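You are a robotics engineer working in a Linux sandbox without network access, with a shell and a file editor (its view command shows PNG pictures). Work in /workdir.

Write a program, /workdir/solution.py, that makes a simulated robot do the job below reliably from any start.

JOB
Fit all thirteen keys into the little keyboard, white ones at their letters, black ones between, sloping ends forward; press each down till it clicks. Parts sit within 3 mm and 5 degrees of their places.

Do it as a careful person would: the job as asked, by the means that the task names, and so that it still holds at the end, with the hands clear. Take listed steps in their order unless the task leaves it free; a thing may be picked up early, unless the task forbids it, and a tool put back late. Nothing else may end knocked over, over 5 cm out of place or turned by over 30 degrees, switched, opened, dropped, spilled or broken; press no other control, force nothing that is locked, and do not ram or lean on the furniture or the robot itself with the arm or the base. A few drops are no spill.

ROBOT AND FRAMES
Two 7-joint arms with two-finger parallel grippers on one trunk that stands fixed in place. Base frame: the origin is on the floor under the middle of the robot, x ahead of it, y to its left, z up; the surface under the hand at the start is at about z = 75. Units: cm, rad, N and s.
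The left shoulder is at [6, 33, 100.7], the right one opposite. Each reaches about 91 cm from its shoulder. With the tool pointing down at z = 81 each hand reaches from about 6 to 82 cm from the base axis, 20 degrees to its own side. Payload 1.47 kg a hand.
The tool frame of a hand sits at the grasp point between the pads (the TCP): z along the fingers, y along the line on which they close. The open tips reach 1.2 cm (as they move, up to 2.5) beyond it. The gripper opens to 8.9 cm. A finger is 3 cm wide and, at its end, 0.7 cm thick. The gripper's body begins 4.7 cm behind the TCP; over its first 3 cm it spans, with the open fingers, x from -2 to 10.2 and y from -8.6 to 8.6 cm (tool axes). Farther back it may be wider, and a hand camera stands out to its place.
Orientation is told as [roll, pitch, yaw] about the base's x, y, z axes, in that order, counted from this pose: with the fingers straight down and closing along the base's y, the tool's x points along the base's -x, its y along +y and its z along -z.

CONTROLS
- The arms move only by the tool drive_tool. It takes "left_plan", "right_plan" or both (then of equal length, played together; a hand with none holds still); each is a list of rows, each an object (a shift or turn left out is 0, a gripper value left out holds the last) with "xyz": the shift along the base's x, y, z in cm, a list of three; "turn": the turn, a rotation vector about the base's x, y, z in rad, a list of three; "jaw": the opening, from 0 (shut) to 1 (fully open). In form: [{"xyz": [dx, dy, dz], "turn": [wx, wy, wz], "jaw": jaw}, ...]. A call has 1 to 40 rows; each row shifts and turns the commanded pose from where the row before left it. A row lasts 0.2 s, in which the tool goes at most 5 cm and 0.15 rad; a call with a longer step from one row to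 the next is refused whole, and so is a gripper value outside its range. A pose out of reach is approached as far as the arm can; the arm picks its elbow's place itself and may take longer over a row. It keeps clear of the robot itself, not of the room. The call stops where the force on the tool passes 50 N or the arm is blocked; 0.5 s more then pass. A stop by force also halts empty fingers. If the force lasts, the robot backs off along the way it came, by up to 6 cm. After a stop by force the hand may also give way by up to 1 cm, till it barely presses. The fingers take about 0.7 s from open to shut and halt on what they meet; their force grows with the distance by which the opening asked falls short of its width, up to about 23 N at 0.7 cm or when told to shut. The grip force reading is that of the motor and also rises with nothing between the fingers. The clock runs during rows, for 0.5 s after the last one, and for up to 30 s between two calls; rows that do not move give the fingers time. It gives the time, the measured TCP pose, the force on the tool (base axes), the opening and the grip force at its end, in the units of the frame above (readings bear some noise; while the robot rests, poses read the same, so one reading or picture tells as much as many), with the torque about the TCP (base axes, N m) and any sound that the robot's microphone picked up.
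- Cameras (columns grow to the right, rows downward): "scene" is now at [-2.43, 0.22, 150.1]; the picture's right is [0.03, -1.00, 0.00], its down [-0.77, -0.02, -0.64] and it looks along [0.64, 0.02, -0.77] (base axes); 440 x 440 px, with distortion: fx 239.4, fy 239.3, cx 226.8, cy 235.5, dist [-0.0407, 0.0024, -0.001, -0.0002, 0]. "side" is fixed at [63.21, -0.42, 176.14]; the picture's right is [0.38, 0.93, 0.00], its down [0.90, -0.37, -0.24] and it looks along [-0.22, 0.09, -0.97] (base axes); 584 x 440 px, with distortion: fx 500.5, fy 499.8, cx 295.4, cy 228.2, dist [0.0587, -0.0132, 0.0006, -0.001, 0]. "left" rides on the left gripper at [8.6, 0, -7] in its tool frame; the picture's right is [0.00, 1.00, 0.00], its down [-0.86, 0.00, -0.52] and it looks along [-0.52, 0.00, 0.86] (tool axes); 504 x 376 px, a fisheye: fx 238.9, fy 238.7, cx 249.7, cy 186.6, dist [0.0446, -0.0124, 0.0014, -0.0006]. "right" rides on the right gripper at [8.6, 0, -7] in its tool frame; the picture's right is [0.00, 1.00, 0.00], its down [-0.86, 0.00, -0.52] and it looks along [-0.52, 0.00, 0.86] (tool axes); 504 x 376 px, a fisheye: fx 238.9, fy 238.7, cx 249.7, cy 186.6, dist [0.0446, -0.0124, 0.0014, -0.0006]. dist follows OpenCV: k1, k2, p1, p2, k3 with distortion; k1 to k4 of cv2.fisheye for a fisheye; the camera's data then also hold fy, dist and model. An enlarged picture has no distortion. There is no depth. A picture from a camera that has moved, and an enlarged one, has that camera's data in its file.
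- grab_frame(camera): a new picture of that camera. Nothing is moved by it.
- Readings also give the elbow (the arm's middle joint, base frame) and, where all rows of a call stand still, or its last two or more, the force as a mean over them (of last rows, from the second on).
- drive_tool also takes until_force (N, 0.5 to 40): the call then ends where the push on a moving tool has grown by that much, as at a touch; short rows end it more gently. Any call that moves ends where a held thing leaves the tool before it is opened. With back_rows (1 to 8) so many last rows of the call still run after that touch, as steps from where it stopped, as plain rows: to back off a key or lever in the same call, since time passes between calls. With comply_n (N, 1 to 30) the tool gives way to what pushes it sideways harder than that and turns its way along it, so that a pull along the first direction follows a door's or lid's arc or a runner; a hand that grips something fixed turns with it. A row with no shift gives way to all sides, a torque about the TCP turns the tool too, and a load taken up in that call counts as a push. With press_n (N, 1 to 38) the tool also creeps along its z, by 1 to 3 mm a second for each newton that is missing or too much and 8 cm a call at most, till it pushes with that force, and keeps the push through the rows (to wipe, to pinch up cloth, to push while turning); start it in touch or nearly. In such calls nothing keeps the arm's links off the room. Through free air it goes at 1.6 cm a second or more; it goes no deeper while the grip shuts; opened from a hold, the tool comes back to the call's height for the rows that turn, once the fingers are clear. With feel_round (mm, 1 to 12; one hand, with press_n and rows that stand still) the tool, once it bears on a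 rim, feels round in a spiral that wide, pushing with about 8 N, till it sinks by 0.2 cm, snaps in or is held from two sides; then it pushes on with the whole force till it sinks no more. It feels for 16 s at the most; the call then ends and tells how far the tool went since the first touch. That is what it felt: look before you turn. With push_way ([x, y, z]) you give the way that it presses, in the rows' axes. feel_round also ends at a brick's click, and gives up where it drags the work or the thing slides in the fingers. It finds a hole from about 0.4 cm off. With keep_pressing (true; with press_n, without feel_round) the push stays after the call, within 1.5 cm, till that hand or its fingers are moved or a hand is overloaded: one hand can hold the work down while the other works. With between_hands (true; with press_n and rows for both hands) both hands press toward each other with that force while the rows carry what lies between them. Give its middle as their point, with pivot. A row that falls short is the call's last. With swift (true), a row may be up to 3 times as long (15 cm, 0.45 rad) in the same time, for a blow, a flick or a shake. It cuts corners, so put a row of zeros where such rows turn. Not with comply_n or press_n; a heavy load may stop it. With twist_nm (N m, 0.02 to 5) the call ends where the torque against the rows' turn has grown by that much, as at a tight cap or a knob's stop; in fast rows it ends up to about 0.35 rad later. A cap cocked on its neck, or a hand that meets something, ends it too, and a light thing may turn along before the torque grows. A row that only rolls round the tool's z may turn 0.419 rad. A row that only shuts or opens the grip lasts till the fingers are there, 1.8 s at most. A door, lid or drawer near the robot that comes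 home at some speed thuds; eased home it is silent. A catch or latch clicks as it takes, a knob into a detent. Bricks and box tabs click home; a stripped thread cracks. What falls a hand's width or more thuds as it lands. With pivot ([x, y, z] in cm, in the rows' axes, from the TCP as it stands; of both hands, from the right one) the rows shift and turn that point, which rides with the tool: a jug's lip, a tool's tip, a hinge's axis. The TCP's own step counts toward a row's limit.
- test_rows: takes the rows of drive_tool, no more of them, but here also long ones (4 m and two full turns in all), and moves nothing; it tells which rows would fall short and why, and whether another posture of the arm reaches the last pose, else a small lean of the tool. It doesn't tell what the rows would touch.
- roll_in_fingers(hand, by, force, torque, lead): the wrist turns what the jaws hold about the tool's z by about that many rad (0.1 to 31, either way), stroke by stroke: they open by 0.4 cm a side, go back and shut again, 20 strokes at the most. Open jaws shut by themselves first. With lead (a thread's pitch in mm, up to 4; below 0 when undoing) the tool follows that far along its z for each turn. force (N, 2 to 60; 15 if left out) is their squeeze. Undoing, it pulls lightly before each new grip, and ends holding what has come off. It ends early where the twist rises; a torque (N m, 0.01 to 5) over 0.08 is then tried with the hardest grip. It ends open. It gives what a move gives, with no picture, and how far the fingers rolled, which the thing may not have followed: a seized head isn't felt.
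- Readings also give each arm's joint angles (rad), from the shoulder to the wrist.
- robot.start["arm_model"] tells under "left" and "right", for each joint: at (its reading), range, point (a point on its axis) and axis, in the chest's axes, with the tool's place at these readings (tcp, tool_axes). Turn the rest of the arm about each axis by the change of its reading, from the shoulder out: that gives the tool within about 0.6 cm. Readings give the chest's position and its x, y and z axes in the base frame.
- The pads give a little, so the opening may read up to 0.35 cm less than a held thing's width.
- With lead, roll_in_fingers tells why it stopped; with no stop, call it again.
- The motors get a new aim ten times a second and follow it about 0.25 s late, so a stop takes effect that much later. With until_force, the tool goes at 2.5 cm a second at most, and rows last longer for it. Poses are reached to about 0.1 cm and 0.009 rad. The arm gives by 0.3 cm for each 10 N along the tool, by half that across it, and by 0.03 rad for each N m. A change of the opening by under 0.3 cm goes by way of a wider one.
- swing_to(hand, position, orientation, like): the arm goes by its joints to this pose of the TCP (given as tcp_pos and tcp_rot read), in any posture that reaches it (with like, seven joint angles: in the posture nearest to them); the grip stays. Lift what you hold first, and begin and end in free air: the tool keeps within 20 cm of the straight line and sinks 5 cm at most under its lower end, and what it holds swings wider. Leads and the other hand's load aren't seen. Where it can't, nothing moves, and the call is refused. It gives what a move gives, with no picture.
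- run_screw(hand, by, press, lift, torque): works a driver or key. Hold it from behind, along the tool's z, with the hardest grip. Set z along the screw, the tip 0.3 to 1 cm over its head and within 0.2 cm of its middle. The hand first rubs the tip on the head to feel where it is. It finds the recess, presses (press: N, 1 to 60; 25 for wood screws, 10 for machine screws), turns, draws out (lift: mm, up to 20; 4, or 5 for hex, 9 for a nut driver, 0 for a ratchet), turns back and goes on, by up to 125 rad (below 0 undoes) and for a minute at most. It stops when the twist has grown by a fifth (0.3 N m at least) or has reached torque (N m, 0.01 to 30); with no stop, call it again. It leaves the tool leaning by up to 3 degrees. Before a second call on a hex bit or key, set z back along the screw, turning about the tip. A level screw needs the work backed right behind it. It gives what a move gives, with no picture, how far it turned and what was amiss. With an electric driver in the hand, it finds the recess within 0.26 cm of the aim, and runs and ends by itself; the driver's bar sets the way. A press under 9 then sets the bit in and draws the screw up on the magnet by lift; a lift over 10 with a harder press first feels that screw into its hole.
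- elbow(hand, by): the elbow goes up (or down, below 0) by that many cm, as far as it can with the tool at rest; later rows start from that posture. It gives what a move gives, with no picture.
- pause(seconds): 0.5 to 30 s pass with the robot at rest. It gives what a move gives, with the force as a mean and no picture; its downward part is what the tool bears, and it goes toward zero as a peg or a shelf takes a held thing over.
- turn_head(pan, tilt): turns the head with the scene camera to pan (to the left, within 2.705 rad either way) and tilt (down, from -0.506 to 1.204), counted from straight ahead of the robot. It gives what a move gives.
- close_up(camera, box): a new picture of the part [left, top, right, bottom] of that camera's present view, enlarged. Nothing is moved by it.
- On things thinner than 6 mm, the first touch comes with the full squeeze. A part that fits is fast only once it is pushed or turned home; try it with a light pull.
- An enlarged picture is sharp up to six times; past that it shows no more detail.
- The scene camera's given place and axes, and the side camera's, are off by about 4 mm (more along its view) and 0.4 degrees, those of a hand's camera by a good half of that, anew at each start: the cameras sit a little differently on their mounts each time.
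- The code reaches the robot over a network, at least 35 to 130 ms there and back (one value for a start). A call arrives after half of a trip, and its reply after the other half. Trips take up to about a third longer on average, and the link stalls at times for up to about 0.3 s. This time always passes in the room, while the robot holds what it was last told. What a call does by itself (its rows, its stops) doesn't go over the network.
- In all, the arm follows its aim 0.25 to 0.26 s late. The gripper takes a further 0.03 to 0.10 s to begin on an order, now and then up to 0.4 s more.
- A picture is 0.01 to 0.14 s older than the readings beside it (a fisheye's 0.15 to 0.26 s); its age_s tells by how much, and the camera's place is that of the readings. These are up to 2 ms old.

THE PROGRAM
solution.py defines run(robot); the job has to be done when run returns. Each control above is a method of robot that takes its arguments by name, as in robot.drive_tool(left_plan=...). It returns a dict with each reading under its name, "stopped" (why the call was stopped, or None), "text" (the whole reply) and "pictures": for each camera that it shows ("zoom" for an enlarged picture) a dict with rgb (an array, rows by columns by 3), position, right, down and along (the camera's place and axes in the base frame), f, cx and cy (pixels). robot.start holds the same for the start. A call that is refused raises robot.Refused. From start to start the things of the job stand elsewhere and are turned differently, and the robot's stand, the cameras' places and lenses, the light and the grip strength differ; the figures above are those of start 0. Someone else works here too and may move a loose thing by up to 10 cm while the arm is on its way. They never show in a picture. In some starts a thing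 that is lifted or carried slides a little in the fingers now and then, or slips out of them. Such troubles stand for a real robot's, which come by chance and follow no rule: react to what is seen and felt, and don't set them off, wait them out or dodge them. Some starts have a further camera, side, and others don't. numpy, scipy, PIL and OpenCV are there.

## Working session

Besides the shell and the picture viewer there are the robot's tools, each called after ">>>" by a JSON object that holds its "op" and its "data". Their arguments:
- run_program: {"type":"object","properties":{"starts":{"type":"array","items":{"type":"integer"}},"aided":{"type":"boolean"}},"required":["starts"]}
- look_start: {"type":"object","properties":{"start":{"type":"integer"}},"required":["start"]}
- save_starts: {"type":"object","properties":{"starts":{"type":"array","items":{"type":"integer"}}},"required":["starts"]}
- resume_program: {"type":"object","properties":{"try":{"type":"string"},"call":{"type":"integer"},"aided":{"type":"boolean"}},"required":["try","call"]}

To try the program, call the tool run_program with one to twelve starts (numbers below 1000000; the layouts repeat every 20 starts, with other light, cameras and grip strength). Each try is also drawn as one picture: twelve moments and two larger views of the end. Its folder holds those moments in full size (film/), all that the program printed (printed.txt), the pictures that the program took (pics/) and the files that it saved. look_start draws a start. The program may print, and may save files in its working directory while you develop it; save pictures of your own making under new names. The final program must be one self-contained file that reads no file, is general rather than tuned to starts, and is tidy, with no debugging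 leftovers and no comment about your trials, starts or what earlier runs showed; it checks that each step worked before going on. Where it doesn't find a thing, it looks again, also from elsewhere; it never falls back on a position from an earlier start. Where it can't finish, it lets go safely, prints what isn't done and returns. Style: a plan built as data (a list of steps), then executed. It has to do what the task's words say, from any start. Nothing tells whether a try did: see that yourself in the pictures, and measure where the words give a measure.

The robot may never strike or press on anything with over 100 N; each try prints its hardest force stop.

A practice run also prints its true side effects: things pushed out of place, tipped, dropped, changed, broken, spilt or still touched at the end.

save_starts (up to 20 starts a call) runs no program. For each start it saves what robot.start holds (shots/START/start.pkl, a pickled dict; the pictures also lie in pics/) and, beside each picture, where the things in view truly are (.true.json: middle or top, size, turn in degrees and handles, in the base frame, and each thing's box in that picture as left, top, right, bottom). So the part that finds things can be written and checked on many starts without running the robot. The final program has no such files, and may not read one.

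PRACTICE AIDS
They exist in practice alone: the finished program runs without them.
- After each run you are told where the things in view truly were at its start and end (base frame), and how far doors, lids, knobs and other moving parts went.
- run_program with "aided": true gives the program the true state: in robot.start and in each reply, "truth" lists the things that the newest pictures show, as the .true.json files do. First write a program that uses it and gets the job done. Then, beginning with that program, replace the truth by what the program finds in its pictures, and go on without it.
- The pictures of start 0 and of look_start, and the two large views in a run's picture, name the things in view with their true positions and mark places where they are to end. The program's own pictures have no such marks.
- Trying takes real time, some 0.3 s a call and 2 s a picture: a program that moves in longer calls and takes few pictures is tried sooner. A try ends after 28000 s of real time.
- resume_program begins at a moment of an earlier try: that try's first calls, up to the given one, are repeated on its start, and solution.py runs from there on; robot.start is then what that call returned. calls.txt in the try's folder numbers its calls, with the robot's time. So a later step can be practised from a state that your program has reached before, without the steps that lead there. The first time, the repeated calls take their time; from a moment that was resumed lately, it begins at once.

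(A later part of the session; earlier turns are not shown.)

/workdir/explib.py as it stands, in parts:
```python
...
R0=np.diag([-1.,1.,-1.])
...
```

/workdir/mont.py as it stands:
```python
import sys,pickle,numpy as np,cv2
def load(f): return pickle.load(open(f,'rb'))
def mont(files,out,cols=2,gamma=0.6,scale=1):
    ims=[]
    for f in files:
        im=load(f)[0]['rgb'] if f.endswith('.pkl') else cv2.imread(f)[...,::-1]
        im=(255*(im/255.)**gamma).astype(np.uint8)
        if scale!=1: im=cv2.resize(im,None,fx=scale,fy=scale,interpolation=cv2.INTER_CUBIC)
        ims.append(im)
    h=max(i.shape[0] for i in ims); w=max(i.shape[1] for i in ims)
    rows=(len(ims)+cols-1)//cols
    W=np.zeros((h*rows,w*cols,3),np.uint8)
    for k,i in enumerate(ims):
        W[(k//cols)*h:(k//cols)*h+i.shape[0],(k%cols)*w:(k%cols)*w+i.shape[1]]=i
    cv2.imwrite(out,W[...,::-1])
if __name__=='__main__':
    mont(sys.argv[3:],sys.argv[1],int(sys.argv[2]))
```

```bash
cd /workdir; R=$(ls -d runs/* | tail -1); echo $R; cut -c1-330 $R/printed.txt
```

```text
runs/004_start0
view00 want [51.4  3.  92. ] t 3.7 [51.17, 2.73, 91.91] [0.0, 0.0, 0.0] F [0.6, 0.8, -0.4] T [0.01, 0.01, 0.01] w 8.88 0.0 q [1.332, 0.534, -0.826, 1.646, 0.422, 1.152, -2.74] el 123.94 None []
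view01 want [50.4  3.  83. ] t 5.5 [50.79, 3.24, 83.15] [0.0, 0.0, 0.0] F [0.7, 0.1, -0.6] T [-0.01, 0.02, 0.02] w 8.88 0.2 q [1.306, 0.646, -0.75, 1.74, 0.524, 0.967, -2.793] el 121.8 None []
view10 want [48.8  0.4 92. ] t 8.9 [48.64, 0.41, 91.9] [-0.002, 0.003, -1.567] F [-0.3, -0.3, 0.5] T [0.02, 0.03, -0.02] w 8.88 0.1 q [1.637, 0.585, -1.182, 1.796, 0.592, 1.169, -1.306] el 124.27 None []
view11 want [48.8  1.4 83. ] t 10.7 [48.69, 1.44, 82.88] [0.002, -0.004, -1.576] F [-1.1, -0.5, 0.5] T [0.0, 0.02, -0.01] w 8.88 0.1 q [1.559, 0.728, -1.04, 1.848, 0.738, 1.014, -1.361] el 120.92 None []
view20 want [46.2  3.  92. ] t 14.2 [46.34, 2.95, 92.16] [-0.002, 0.004, -3.138] F [0.5, 0.3, 0.7] T [-0.02, -0.02, -0.01] w 8.88 0.1 q [1.805, 0.82, -1.422, 1.773, 0.841, 1.323, 0.18] el 120.09 None []
view21 want [47.2  3.  83. ] t 15.9 [46.8, 3.01, 82.81] [0.002, -0.002, 3.138] F [0.4, -0.2, -0.7] T [0.0, 0.03, 0.0] w 8.88 0.1 q [1.733, 0.934, -1.269, 1.84, 0.984, 1.173, 0.119] el 116.83 None []
view30 want [48.8  5.6 92. ] t 19.4 [49.26, 5.66, 92.29] [0.002, 0.002, 1.571] F [0.1, 0.4, 0.2] T [0.0, -0.01, -0.03] w 8.88 0.0 q [1.669, 1.045, -1.497, 1.557, 1.042, 1.515, 1.717] el 115.03 None []
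view31 want [48.8  4.6 83. ] t 21.2 [48.74, 4.55, 82.99] [-0.002, -0.005, 1.572] F [0.0, -0.2, 0.1] T [0.02, 0.01, 0.02] w 8.88 0.2 q [1.702, 1.141, -1.396, 1.717, 1.166, 1.351, 1.637] el 111.91 None []
back t 31.4 [49.95, -10.12, 92.02] [-0.002, 0.005, 0.004] F [0.0, -0.2, 0.1] T [0.02, -0.01, 0.01] w 8.88 0.1 q [1.422, 0.244, -1.005, 2.007, 0.243, 1.021, -2.841] el 128.6 None []
over board t 33.7 [57.09, -33.01, 82.0] [0.003, 0.0, -0.506] F [0.4, -0.5, -0.4] T [-0.01, 0.01, -0.01] w 8.88 0.0 q [0.768, 0.476, -0.82, 2.044, 0.483, 0.817, -2.972] el 124.94 None []
jaw 0 t 35.2 [57.09, -33.0, 82.01] [0.003, 0.0, -0.506] F [0.4, -0.2, -0.1] T [0.01, 0.04, 0.0] w 0.02 13.9 q [0.768, 0.476, -0.82, 2.044, 0.483, 0.817, -2.972] el 124.94 None []
pre t 36.2 [56.96, -32.95, 79.0] [0.003, 0.0, -0.506] F [-0.6, 0.2, -0.5] T [0.02, 0.0, -0.01] w 0.02 14.3 q [0.656, 0.501, -0.686, 2.063, 0.476, 0.735, -2.967] el 124.25 None []
touch t 38.6 [56.93, -33.1, 78.24] [0.003, 0.0, -0.506] F [-0.4, 0.2, 0.3] T [0.01, 0.02, -0.03] w 0.02 14.2 q [0.611, 0.503, -0.637, 2.066, 0.461, 0.71, -2.96] el 124.2 stopped in row 9 (right hand): the force on the tool changed by as much as was asked; the commanded pose now lies on the row's line, as far along as the tool go
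pause t 39.8 [56.93, -33.02, 78.25] [0.003, 0.0, -0.506] F [-0.2, -0.1, 0.1] T [0.02, 0.0, -0.02] w 0.02 14.3 q [0.613, 0.503, -0.637, 2.066, 0.461, 0.709, -2.958] el 124.2 None []
jaw 1.2 t 42.0 [57.13, -32.86, 81.08] [0.005, 0.0, -0.506] F [0.9, 0.0, -0.1] T [-0.02, -0.02, 0.02] w 1.18 0.1 q [0.635, 0.445, -0.667, 2.053, 0.4, 0.768, -2.913] el 125.78 None []
pre t 43.0 [57.05, -32.92, 78.88] [0.003, 0.0, -0.506] F [0.1, 0.2, 0.3] T [0.01, 0.01, 0.01] w 1.18 0.1 q [0.606, 0.485, -0.63, 2.065, 0.436, 0.719, -2.939] el 124.72 None []
touch t 45.1 [56.97, -33.07, 78.32] [0.003, 0.0, -0.506] F [-0.6, 0.8, 0.5] T [0.0, -0.02, 0.0] w 1.18 0.0 q [0.595, 0.496, -0.62, 2.066, 0.445, 0.707, -2.948] el 124.55 stopped in row 8 (right hand): the force on the tool changed by as much as was asked; the commanded pose now lies on the row's line, as far along as the tool go
pause t 46.3 [56.97, -33.07, 78.32] [0.005, 0.0, -0.506] F [-0.1, -0.3, 0.5] T [-0.01, -0.03, -0.03] w 1.18 0.0 q [0.595, 0.496, -0.62, 2.068, 0.445, 0.707, -2.948] el 124.55 None []
jaw 2.2 t 48.6 [56.94, -33.05, 80.93] [0.005, -0.002, -0.506] F [-0.8, -0.4, -0.1] T [-0.02, 0.01, -0.04] w 2.2 0.0 q [0.618, 0.436, -0.651, 2.065, 0.387, 0.757, -2.908] el 125.28 None []
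pre t 49.5 [57.05, -32.83, 79.02] [0.005, 0.0, -0.506] F [0.0, -0.2, 0.5] T [-0.03, 0.0, -0.03] w 2.2 0.0 q [0.593, 0.478, -0.616, 2.065, 0.421, 0.719, -2.927] el 124.77 None []
touch t 51.8 [56.9, -33.0, 78.33] [0.003, 0.0, -0.506] F [-1.1, -0.5, 0.7] T [-0.03, -0.03, 0.01] w 2.2 0.0 q [0.581, 0.489, -0.604, 2.07, 0.431, 0.703, -2.937] el 124.74 stopped in row 9 (right hand): the force on the tool changed by as much as was asked; the commanded pose now lies on the row's line, as far along as the tool g
pause t 52.9 [56.91, -33.01, 78.33] [0.005, 0.0, -0.506] F [-0.6, 0.1, 0.0] T [-0.02, 0.02, 0.0] w 2.2 0.1 q [0.581, 0.489, -0.604, 2.07, 0.431, 0.702, -2.937] el 124.74 None []
jaw 3.2 t 55.2 [57.15, -33.12, 81.08] [0.005, -0.002, -0.506] F [-0.4, -0.2, -0.1] T [0.01, 0.06, -0.04] w 3.2 0.1 q [0.599, 0.433, -0.632, 2.056, 0.374, 0.761, -2.901] el 125.57 None []
pre t 56.2 [56.84, -33.24, 78.96] [0.005, 0.0, -0.506] F [-0.7, 0.6, -0.4] T [0.0, -0.02, -0.05] w 3.2 0.0 q [0.572, 0.468, -0.6, 2.075, 0.407, 0.71, -2.925] el 125.06 None []
touch t 58.3 [56.96, -32.91, 78.28] [0.005, 0.0, -0.506] F [0.0, -0.3, 0.1] T [-0.04, -0.02, 0.0] w 3.2 0.1 q [0.565, 0.485, -0.585, 2.07, 0.417, 0.698, -2.927] el 124.34 stopped in row 8 (right hand): the force on the tool changed by as much as was asked; the commanded pose now lies on the row's line, as far along as the tool g
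pause t 59.4 [56.97, -32.9, 78.28] [0.005, -0.002, -0.506] F [-0.1, 0.1, -0.5] T [0.01, -0.03, -0.02] w 3.2 0.1 q [0.565, 0.485, -0.585, 2.07, 0.419, 0.698, -2.927] el 124.34 None []
jaw 5 t 61.7 [56.91, -33.12, 81.09] [0.005, -0.002, -0.506] F [0.4, 0.9, -0.8] T [0.01, -0.04, 0.03] w 4.99 0.0 q [0.585, 0.421, -0.616, 2.066, 0.358, 0.754, -2.89] el 125.44 None []
pre t 62.7 [57.01, -32.95, 78.92] [0.005, 0.0, -0.506] F [0.3, 0.2, -0.2] T [0.0, 0.0, 0.0] w 4.99 0.1 q [0.559, 0.468, -0.579, 2.068, 0.396, 0.709, -2.911] el 124.89 None []
touch t 65.4 [57.07, -32.91, 78.08] [0.003, 0.0, -0.506] F [-0.8, 0.6, 0.1] T [-0.01, 0.0, 0.0] w 4.99 0.0 q [0.546, 0.487, -0.564, 2.066, 0.407, 0.693, -2.918] el 124.5 stopped in row 11 (right hand): the force on the tool changed by as much as was asked; the commanded pose now lies on the row's line, as far along as the tool g
pause t 66.5 [57.08, -32.91, 78.08] [0.005, -0.002, -0.506] F [-0.4, 0.3, -0.3] T [0.0, -0.01, -0.01] w 4.99 0.0 q [0.546, 0.487, -0.564, 2.066, 0.408, 0.693, -2.92] el 124.5 None []
step [0.05, 0, 0] t 68.9 [57.09, -32.93, 81.03] [0.005, -0.002, -0.506] F [-0.2, 0.1, -0.3] T [0.0, 0.01, 0.02] w 4.99 0.1 q [0.567, 0.422, -0.593, 2.061, 0.347, 0.752, -2.878] el 125.5 None []
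step [0.05, 0, 0] t 70.1 [57.09, -32.93, 81.03] [0.005, -0.002, -0.506] F [-0.7, -0.4, 0.7] T [0.0, 0.01, -0.02] w 4.99 0.0 q [0.567, 0.422, -0.593, 2.061, 0.347, 0.752, -2.878] el 125.5 None []
step [-0.05, 0, 0] t 71.2 [57.09, -32.93, 81.03] [0.005, -0.002, -0.506] F [-0.3, 0.7, 0.0] T [-0.01, 0.0, 0.01] w 4.99 0.1 q [0.567, 0.422, -0.593, 2.061, 0.347, 0.752, -2.878] el 125.5 None []
step [0, 0.03, 0] t 72.4 [57.09, -32.93, 81.03] [0.005, -0.002, -0.506] F [0.4, -0.3, -0.2] T [0.03, 0.01, 0.02] w 4.99 0.0 q [0.567, 0.422, -0.593, 2.061, 0.347, 0.752, -2.878] el 125.5 None []
step [0, 0.03, 0] t 73.5 [57.09, -32.93, 81.03] [0.005, -0.002, -0.506] F [-1.0, -0.3, 0.0] T [-0.03, 0.02, 0.01] w 4.99 0.1 q [0.567, 0.422, -0.593, 2.061, 0.347, 0.752, -2.878] el 125.5 None []
step [0, -0.03, 0] t 74.7 [57.09, -33.02, 81.03] [0.005, -0.002, -0.506] F [0.2, 0.2, 0.9] T [0.0, 0.01, 0.01] w 4.99 0.0 q [0.564, 0.422, -0.593, 2.059, 0.347, 0.752, -2.88] el 125.5 None []
step [0, 0, 0.05] t 75.8 [57.08, -33.02, 81.12] [0.005, -0.002, -0.506] F [-0.3, -0.5, 1.2] T [-0.02, 0.04, -0.06] w 4.99 0.0 q [0.565, 0.421, -0.595, 2.059, 0.346, 0.754, -2.88] el 125.77 None []
step [0, 0, -0.05] t 77.0 [57.09, -33.03, 81.02] [0.005, -0.002, -0.506] F [-0.4, 0.3, -0.8] T [-0.01, 0.02, 0.01] w 4.99 0.1 q [0.564, 0.422, -0.593, 2.059, 0.347, 0.752, -2.88] el 125.69 None []
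turn 0.003 t 78.1 [57.09, -33.03, 81.03] [0.005, -0.002, -0.497] F [0.3, -0.2, 0.6] T [0.0, 0.02, 0.01] w 4.99 0.0 q [0.562, 0.421, -0.592, 2.061, 0.346, 0.752, -2.889] el 125.33 None []
turn 0.003 t 79.2 [57.09, -33.03, 81.02] [0.005, -0.002, -0.497] F [0.7, -0.3, 0.6] T [0.04, 0.0, -0.01] w 4.99 0.1 q [0.562, 0.422, -0.592, 2.061, 0.346, 0.752, -2.889] el 125.33 None []
turn -0.003 t 80.4 [57.09, -33.03, 81.02] [0.005, -0.002, -0.497] F [-0.5, 0.3, -0.7] T [0.01, 0.02, -0.03] w 4.99 0.1 q [0.562, 0.422, -0.592, 2.061, 0.346, 0.752, -2.889] el 125.33 None []
above t 83.9 [44.55, -13.17, 86.11] [-0.004, 0.006, 0.033] F [0.7, -0.1, 0.0] T [0.01, 0.03, -0.03] w 3.02 0.0 q [0.862, 0.038, -0.387, 2.327, 0.019, 0.784, -2.714] el 129.8 None []
down t 85.6 [44.84, -13.81, 79.1] [0.003, -0.005, 0.035] F [-0.3, 0.1, 0.9] T [0.02, -0.01, 0.0] w 3.02 0.1 q [0.92, 0.211, -0.45, 2.384, 0.169, 0.567, -2.841] el 128.39 None []
grip t 87.0 [44.84, -13.8, 79.12] [0.003, -0.005, 0.035] F [0.4, 0.7, 0.1] T [0.02, 0.02, -0.01] w 1.32 22.7 q [0.92, 0.211, -0.45, 2.384, 0.171, 0.569, -2.841] el 128.39 None []
up t 90.2 [44.79, -13.02, 99.95] [0.003, -0.002, 0.035] F [0.8, 0.0, -1.0] T [-0.02, 0.01, 0.0] w 1.32 22.8 q [0.916, -0.147, -0.417, 2.094, -0.061, 1.18, -2.649] el 130.65 None []
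show t 93.7 [45.01, -12.23, 104.93] [1.566, 0.002, 0.002] F [0.3, 0.3, -0.1] T [0.01, 0.01, 0.0] w 1.32 22.8 q [1.628, -1.538, -1.457, 2.524, 0.042, 0.559, -3.061] el 102.54 None []
show t 97.0 [45.15, 0.03, 105.29] [-1.569, 0.002, 0.002] F [-1.2, 0.5, 0.0] T [0.04, -0.03, -0.01] w 8.89 0.0 q [2.04, -1.618, -1.506, 2.48, -0.358, 0.206, -2.752] el 99.71 None []
show t 98.7 [53.46, 0.23, 104.94] [-1.569, 0.002, 0.002] F [0.2, -0.4, 0.1] T [0.0, 0.01, -0.03] w 8.89 0.1 q [2.178, -1.665, -1.485, 2.178, -0.351, 0.379, -2.796] el 98.33 None []
set t 110.0 [44.58, -13.3, 79.13] [0.002, 0.002, 0.031] F [-0.2, -0.1, 1.9] T [0.0, -0.08, 0.0] w 1.32 22.9 q [2.494, -0.44, -2.039, 2.346, -0.632, 0.693, -2.244] el 126.42 stopped in row 10 (right hand): the force on the tool changed by as much as was asked; the commanded pose now lies on the row's line, as far along as the too
above t 114.2 [58.93, -14.53, 86.09] [-0.002, -0.002, -0.07] F [-0.6, 0.7, 0.2] T [0.03, -0.05, -0.03] w 2.97 0.0 q [2.667, -0.651, -2.161, 1.78, -0.62, 1.052, -2.335] el 122.32 None []
down t 115.8 [58.62, -14.6, 80.14] [-0.002, -0.002, -0.07] F [1.1, 1.3, -0.6] T [0.0, -0.03, 0.01] w 2.97 0.1 q [2.71, -0.733, -2.243, 1.827, -0.709, 0.937, -2.281] el 120.26 None []
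grip t 117.2 [58.62, -14.59, 80.15] [0.0, -0.002, -0.07] F [0.4, 0.8, 0.6] T [-0.02, 0.02, 0.02] w 1.19 22.7 q [2.71, -0.733, -2.241, 1.827, -0.709, 0.937, -2.283] el 120.26 None []
up t 120.2 [58.18, -14.38, 100.06] [-0.002, -0.002, -0.07] F [-0.1, 0.4, -0.2] T [0.01, -0.01, -0.02] w 1.19 22.9 q [2.609, -0.483, -2.03, 1.59, -0.443, 1.344, -2.436] el 125.52 None []
show t 123.6 [45.18, -12.0, 104.79] [1.57, -0.002, 0.002] F [0.1, 0.1, 0.6] T [0.02, -0.01, -0.01] w 1.19 22.6 q [1.656, -1.705, -1.485, 2.513, -0.265, 0.571, -2.845] el 97.17 None []
show t 126.9 [44.99, -0.12, 104.97] [-1.571, 0.004, 0.003] F [1.6, 0.2, -0.4] T [0.01, -0.01, -0.02] w 8.89 0.0 q [2.044, -1.625, -1.518, 2.485, -0.382, 0.195, -2.742] el 99.37 None []
show t 128.6 [53.76, -0.09, 105.19] [-1.571, -0.007, -0.003] F [-0.3, 0.7, 0.2] T [0.01, 0.01, 0.0] w 8.89 0.1 q [2.197, -1.674, -1.477, 2.157, -0.368, 0.391, -2.789] el 98.53 None []
set t 140.0 [58.58, -14.44, 80.17] [0.0, 0.003, -0.067] F [-0.5, -0.1, 0.6] T [-0.03, -0.01, -0.03] w 1.19 23.4 q [2.606, -0.855, -2.077, 1.805, -0.871, 1.038, -2.194] el 117.96 stopped in row 10 (right hand): the force on the tool changed by as much as was asked; the commanded pose now lies on the row's line, as far along as th
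```

```bash
cd /workdir; R=runs/004_start0; python3 mont.py view/a.png 4 $R/E_under.pkl $R/E_under0.pkl $R/E_under1.pkl $R/E_under2.pkl $R/K_under.pkl $R/K_under0.pkl $R/K_under1.pkl $R/K_under2.pkl; python3 mont.py view/b.png 3 $R/E_pre.pkl $R/E_grip.pkl $R/E_held.pkl $R/K_pre.pkl $R/K_grip.pkl $R/K_held.pkl
```

```text
(no output)
```

View /workdir/view/a.png

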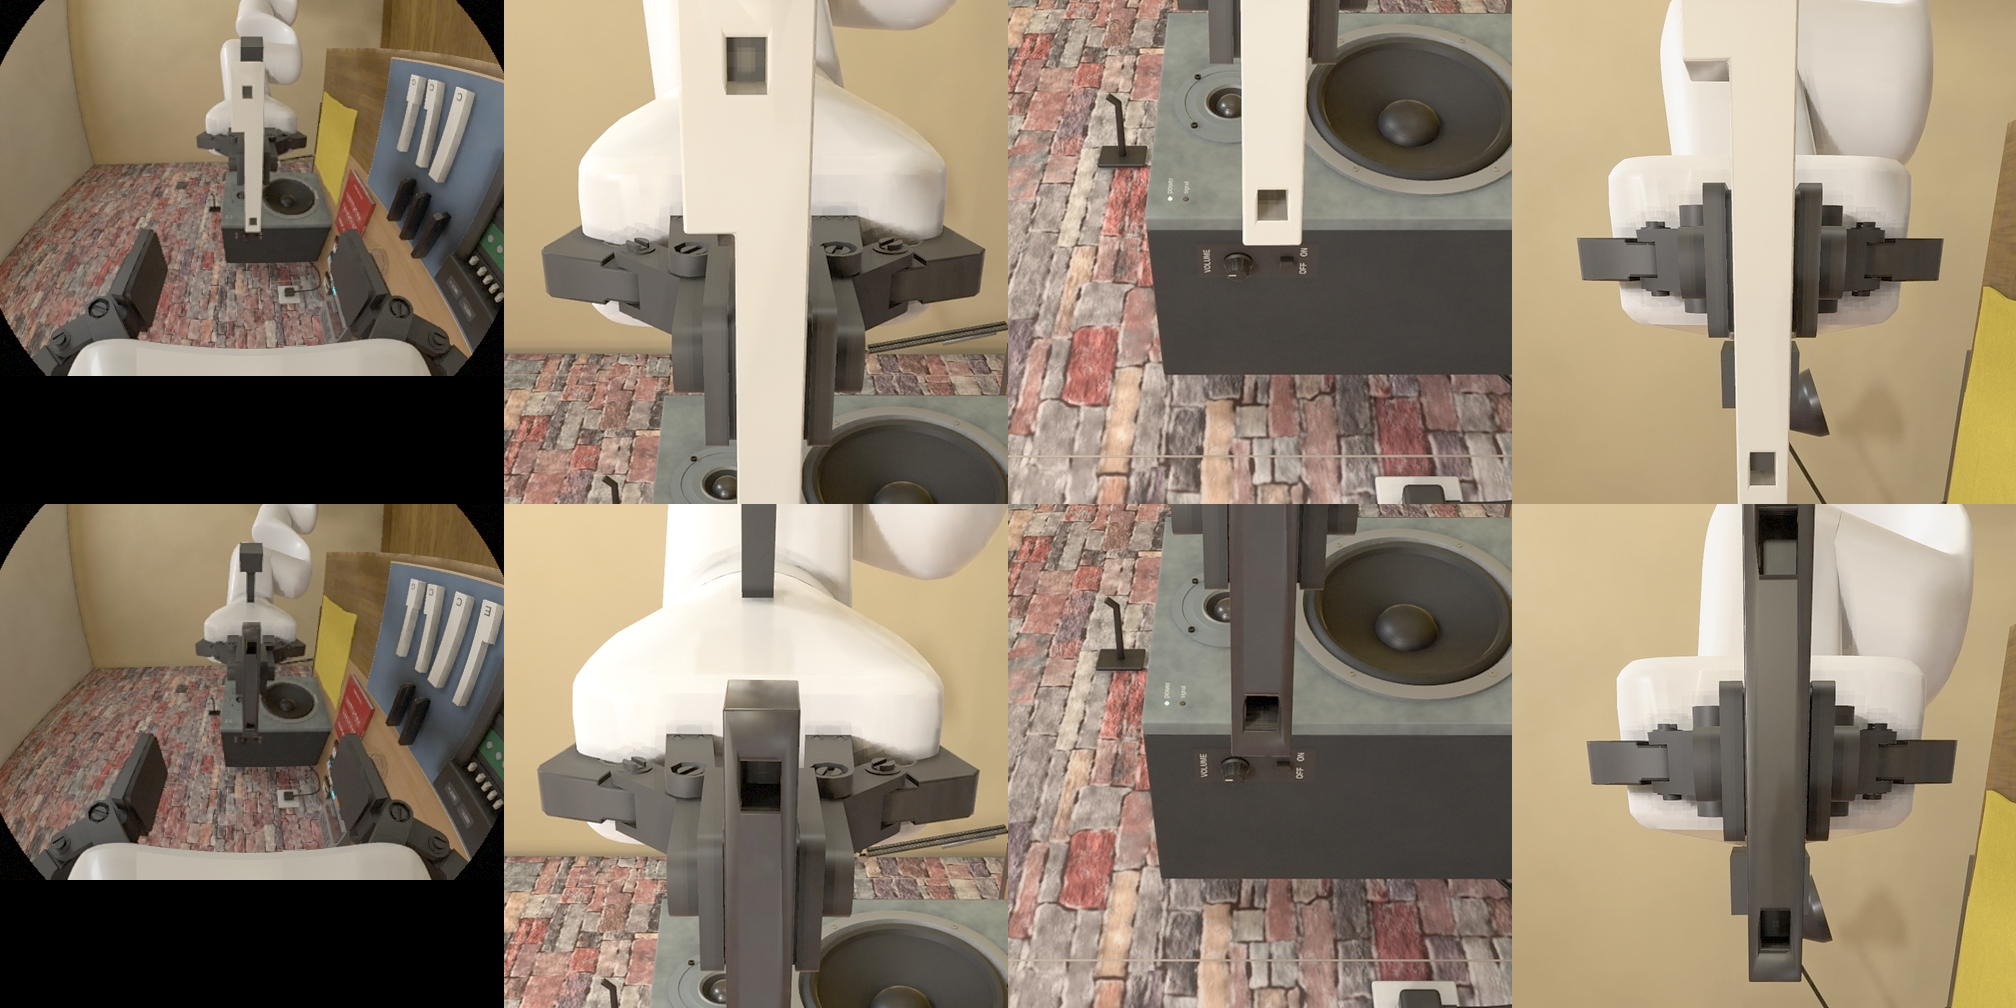

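View /workdir/view/b.png

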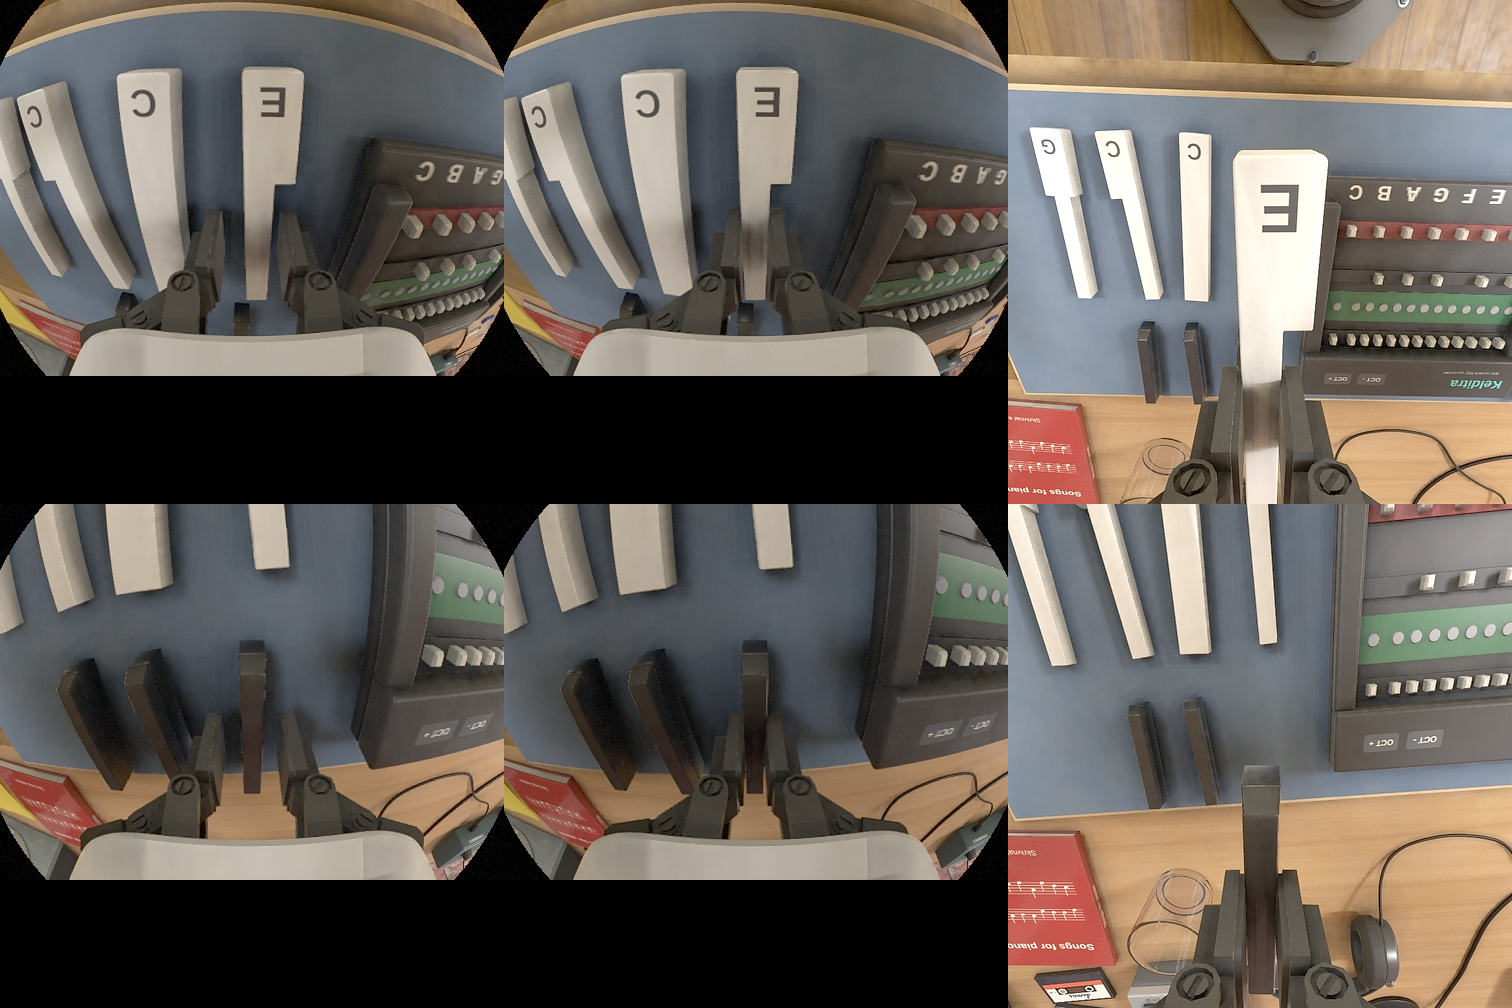

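```bash
cd /workdir; cat > geo.py <<'E'
import numpy as np, pickle, cv2, glob
from scipy.spatial.transform import Rotation as Rot
from scipy.optimize import least_squares
from scipy import ndimage as ndi
np.set_printoptions(precision=3,suppress=True,linewidth=200)
class Cam:
    def __init__(s,pic,fix=np.zeros(6)):
        s.pic=pic; s.rgb=pic['rgb']
        M=np.array([pic['right'],pic['down'],pic['along']]).T
        u,_,vt=np.linalg.svd(M); s.R0=u@vt; s.p0=np.array(pic['position'],float)
        s.f=np.array([pic['f'],pic.get('fy',pic['f'])]); s.c=np.array([pic['cx'],pic['cy']]); s.k=pic.get('dist'); s.model=pic.get('model')
        s.set(fix)
    def set(s,fix):
        s.R=s.R0@Rot.from_rotvec(fix[3:6]).as_matrix(); s.p=s.p0+s.R0@fix[:3]
    def proj(s,P):
        q=(np.asarray(P)-s.p)@s.R
        if s.model=='fisheye':
            r=np.hypot(q[...,0],q[...,1])+1e-9; t=np.arctan2(r,q[...,2]); k=s.k
            td=t*(1+k[0]*t**2+k[1]*t**4+k[2]*t**6+k[3]*t**8)
            return q[...,:2]*(td/r)[...,None]*s.f+s.c
        return q[...,:2]/q[...,2:]*s.f+s.c
    def ray(s,uv):
        x=(np.asarray(uv,float)-s.c)/s.f
        return np.concatenate([x,np.ones(x.shape[:-1]+(1,))],-1)@s.R.T
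    def hit(s,uv,z):
        d=s.ray(uv); return s.p+d*((z-s.p[2])/d[...,2])[...,None]
    def ortho(s,x0,x1,y0,y1,z,res):
        X,Y=np.meshgrid(np.arange(x0,x1,res),np.arange(y0,y1,res),indexing='ij')
        uv=s.proj(np.stack([X,Y,np.full_like(X,z)],-1)).astype(np.float32)
        return cv2.remap(s.rgb,uv[...,0],uv[...,1],cv2.INTER_CUBIC),uv
def load(f): return pickle.load(open(f,'rb'))
E
cat > ba1.py <<'E'
from geo import *
files=sorted(glob.glob('runs/004_start0/v??_?.pkl'))+sorted(glob.glob('runs/003_start0/kb_*_?.pkl'))
cams=[Cam(load(f)[0]) for f in files]
pts=[np.array([40.4,3+(3.5-i)*2.35,76.8]) for i in range(8)]
fix=np.zeros(7)
for it in range(4):
    obs=[]
    for ci,c in enumerate(cams):
        c.set(fix)
        for j,P in enumerate(pts):
            im,uv=c.ortho(P[0]-0.95,P[0]+0.95,P[1]-1.0,P[1]+1.0,P[2],0.02)
            if uv.min()<1 or uv.max()>502: continue
            g=im.astype(float).mean(2); lo=np.median(g); hi=np.percentile(g,96)
            m=g>(lo+hi)/2
            lab,n=ndi.label(m); 
            if n==0: continue
            sz=ndi.sum(m,lab,range(1,n+1)); k=np.argmax(sz)+1; m=lab==k
            a=m.sum()*0.02**2
            if hi<1.8*lo or a<0.15 or a>0.7 or m[0].any() or m[-1].any() or m[:,0].any() or m[:,-1].any(): continue
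            ii,jj=np.nonzero(m)
            if np.ptp(ii)*0.02<0.85: continue
            Q=np.array([P[0]-0.95+ii.mean()*0.02,P[1]-1+jj.mean()*0.02,P[2]])
            obs.append((ci,j,c.proj(Q),a))
    def res(x):
        r=[]
        for c in cams: c.set(x[:6])
        for ci,j,uv,a in obs:
            c=cams[ci]; P=x[6+3*j:9+3*j]
            r.append((c.proj(P)-uv)/c.f*np.linalg.norm(P-c.p))
        return np.r_[np.ravel(r),x[:3]*0.01]
    s=least_squares(res,np.r_[fix[:6],np.ravel(pts)],loss='soft_l1',f_scale=0.02)
    fix=s.x[:6]; pts=list(s.x[6:].reshape(-1,3))
    r=res(s.x)[:-3].reshape(-1,2)
    print(len(obs),'fix',fix[:3],np.degrees(fix[3:]),'rms cm',np.sqrt((r**2).mean()))
print(np.array(pts))
for ci in range(len(cams)):
    k=[i for i,o in enumerate(obs) if o[0]==ci]
    if k: print(files[ci][-14:],len(k),r[k].mean(0),r[k].std(0))
np.save('fix0.npy',fix)
E
python3 ba1.py
```

```text
60 fix [-0.065  0.043 -0.379] [-0.148  0.002  0.338] rms cm 0.010889845888818023
63 fix [-0.066  0.042 -0.375] [-0.149  0.004  0.321] rms cm 0.010820915298559908
63 fix [-0.067  0.04  -0.377] [-0.154  0.007  0.323] rms cm 0.011138917784914649
63 fix [-0.066  0.04  -0.376] [-0.152  0.006  0.318] rms cm 0.01133069399281093
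[[    40.417     11.339     77.485]
 [    40.422      8.98      77.481]
 [    40.424      6.674     77.485]
 [    40.513      4.341     77.486]
 [    40.415      1.92      77.482]
 [    40.389     -0.44      77.492]
 [ 45553.97  -79652.887  47965.34 ]
 [    40.442     -5.059     77.493]]
art0/v00_0.pkl 3 [ 0.007 -0.017] [0.001 0.004]
art0/v00_1.pkl 4 [-0.   -0.03] [0.001 0.004]
art0/v01_0.pkl 3 [0.004 0.005] [0.004 0.002]
art0/v01_1.pkl 4 [-0.01   0.008] [0.015 0.004]
art0/v10_0.pkl 5 [ 0.004 -0.   ] [0.005 0.004]
art0/v10_2.pkl 3 [-0.008  0.003] [0.003 0.005]
art0/v11_0.pkl 5 [-0.006 -0.001] [0.003 0.016]
art0/v20_2.pkl 4 [0.005 0.001] [0.005 0.005]
art0/v20_3.pkl 3 [ 0.007 -0.001] [0.003 0.001]
art0/v30_1.pkl 4 [0.005 0.013] [0.003 0.003]
art0/v30_3.pkl 4 [0.002 0.006] [0.003 0.003]
art0/v31_1.pkl 4 [ 0.003 -0.008] [0.004 0.005]
kb_front_0.pkl 2 [0.004 0.02 ] [0.001 0.004]
kb_front_1.pkl 4 [0.    0.011] [0.004 0.005]
/kb_side_1.pkl 3 [-0.018 -0.019] [0.003 0.001]
/kb_side_3.pkl 1 [-0.039 -0.007] [0. 0.]
0/kb_top_0.pkl 3 [0.003 0.006] [0.001 0.005]
0/kb_top_1.pkl 4 [-0.    -0.001] [0.002 0.003]
```

```bash
cd /workdir; cat > sweep.py <<'E'
from geo import *
files=sorted(glob.glob('runs/004_start0/v??_?.pkl'))+sorted(glob.glob('runs/003_start0/kb_*_?.pkl'))
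fix=np.load('fix0.npy')
cams=[Cam(load(f)[0],fix) for f in files]
# heights of patches by plane sweep (normalised correlation between views)
def height(x0,x1,y0,y1,zs):
    out=[]
    for z in zs:
        ims=[]
        for c in cams:
            im,uv=c.ortho(x0,x1,y0,y1,z,0.03)
            if uv.min()<1 or uv.max()>502: continue
            g=im.astype(float); g=np.log(g+8); g-=g.mean((0,1)); g/=np.linalg.norm(g); ims.append(g.ravel())
        A=np.array(ims); C=A@A.T; C=C[np.triu_indices(len(A),1)]
        out.append(np.percentile(C,70))
    return zs[np.argmax(out)],max(out),len(ims)
zs=np.arange(76.5,80.5,0.02)
print('felt rear edge',height(44,45.2,1,5,zs))
print('pcb front',height(48.8,50,1,5,zs))
print('pcb rear',height(52.3,53.2,1,5,zs))
print('discs',height(50.6,52.2,1,5,zs))
print('kelditra',height(57.5,59.3,8,12,zs))
print('oct',height(57.5,59.3,-4,0,zs))
ims=[]
for z in [77.5]:
    acc=np.zeros((1150,1250,3),np.uint8)
    for f in sorted(glob.glob('runs/003_start0/kb_top_?.pkl')):
        c=Cam(load(f)[0],fix); im,uv=c.ortho(38.3,61.3,-9.5,15.5,z,0.02)
        m=(uv.min(-1)>1)&(uv.max(-1)<502); acc[m[:1150,:1250]]=im[:1150,:1250][m[:1150,:1250]]
    acc=(255*(acc/255.)**0.6).astype(np.uint8)
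    for v in range(-11,12):
        i=int((49.8+v-38.3)/0.02); cv2.line(acc,(0,i),(30,i),(255,255,0),1); cv2.putText(acc,str(v),(32,i+4),0,0.4,(255,255,0))
        j=int((3-v+9.5)/0.02); cv2.line(acc,(j,0),(j,30),(255,255,0),1); cv2.putText(acc,str(v),(j-5,42),0,0.4,(255,255,0))
    cv2.imwrite('view/a.png',acc[...,::-1])
E
python3 sweep.py
```

```text
Traceback (most recent call last):
  File "/workdir/sweep.py", line 18, in <module>
    print('felt rear edge',height(44,45.2,1,5,zs))
                           ~~~~~~^^^^^^^^^^^^^^^^
  File "/workdir/sweep.py", line 15, in height
    out.append(np.percentile(C,70))
               ~~~~~~~~~~~~~^^^^^^
IndexError: index -1 is out of bounds for axis 0 with size 0
```

View /workdir/view/a.png

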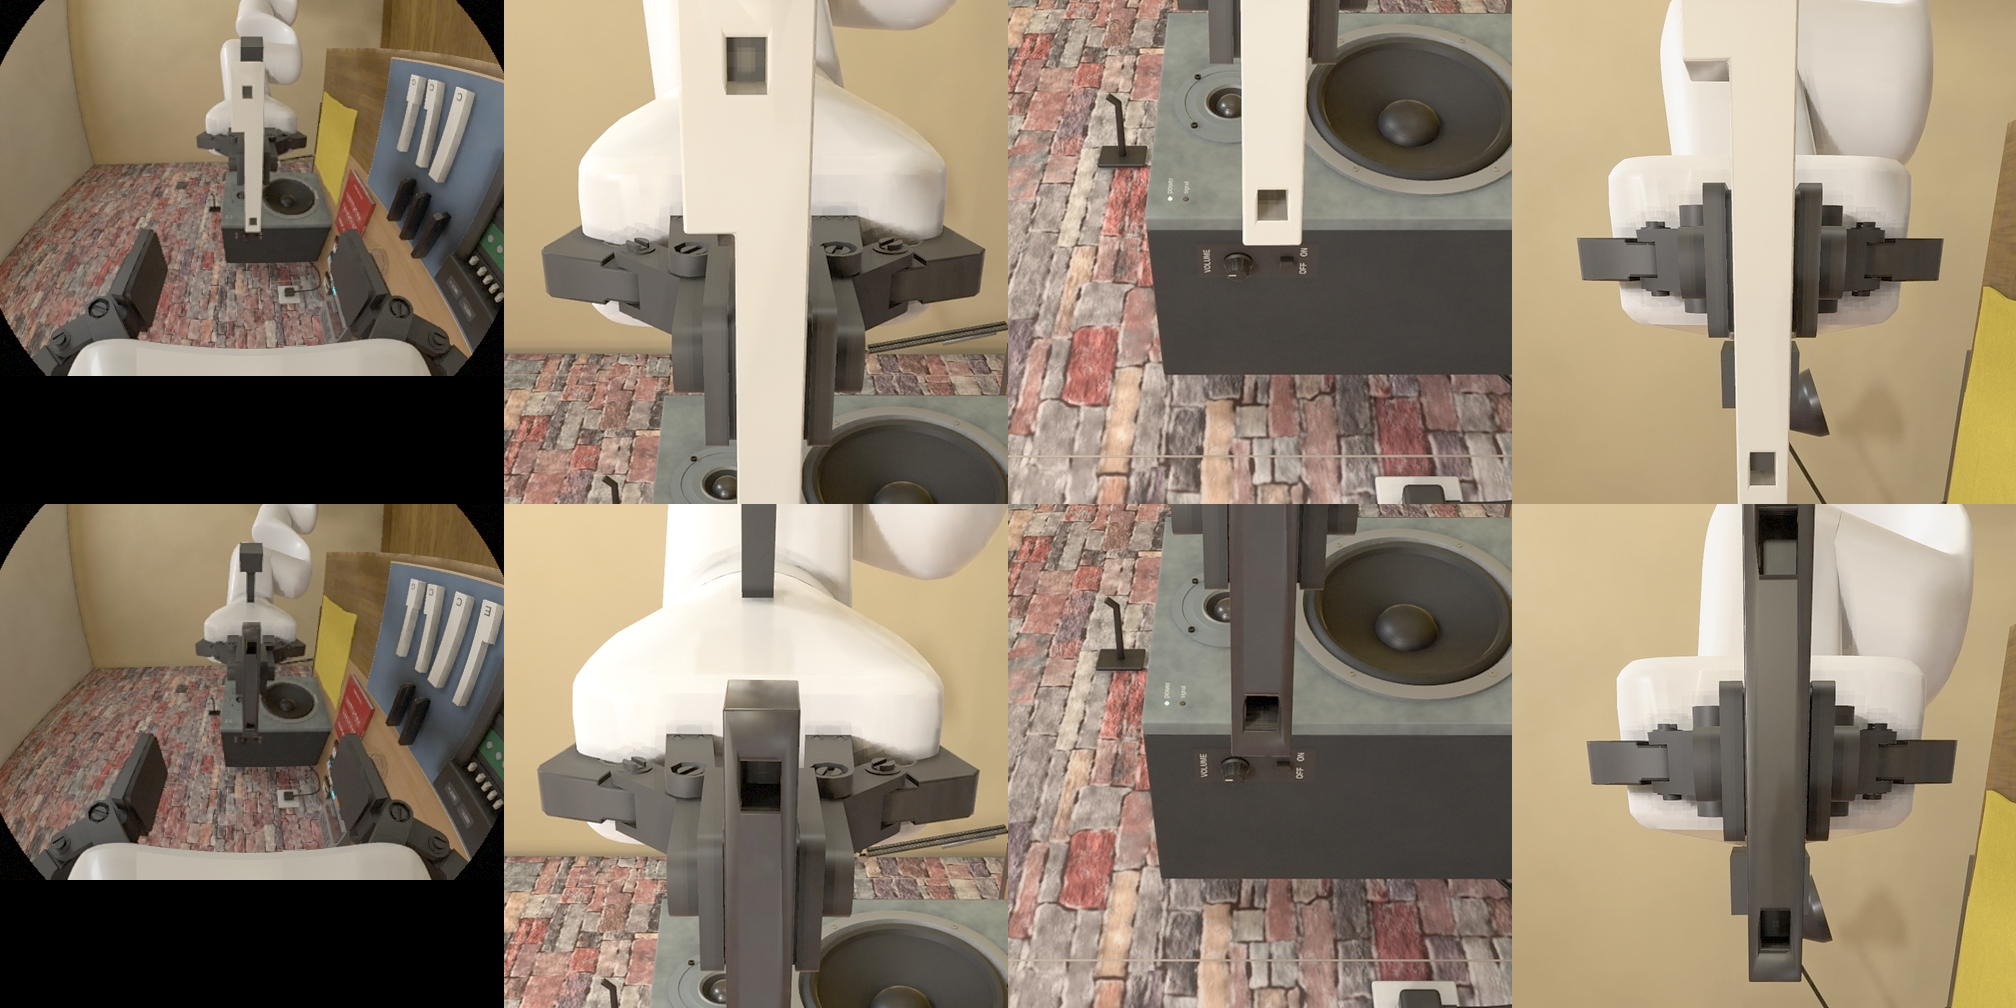

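```bash
cd /workdir; sed -i 's/,1,5,zs/,4,8,zs/; s/A=np.array(ims); C/\n        if len(ims)<2: out.append(-1); continue\n        A=np.array(ims); C/' sweep.py; python3 sweep.py && cp view/a.png view/ortho.png
```

```text
felt rear edge (np.float64(77.41999999999982), np.float64(0.897968806120737), 9)
pcb front (np.float64(77.55999999999979), np.float64(0.8304734280754851), 11)
pcb rear (np.float64(77.55999999999979), np.float64(0.8333566394871246), 9)
discs (np.float64(77.67999999999977), np.float64(0.9443475467700522), 8)
kelditra (np.float64(79.77999999999935), np.float64(0.8643909054554231), 7)
oct (np.float64(79.77999999999935), np.float64(0.8903089357546221), 7)
```

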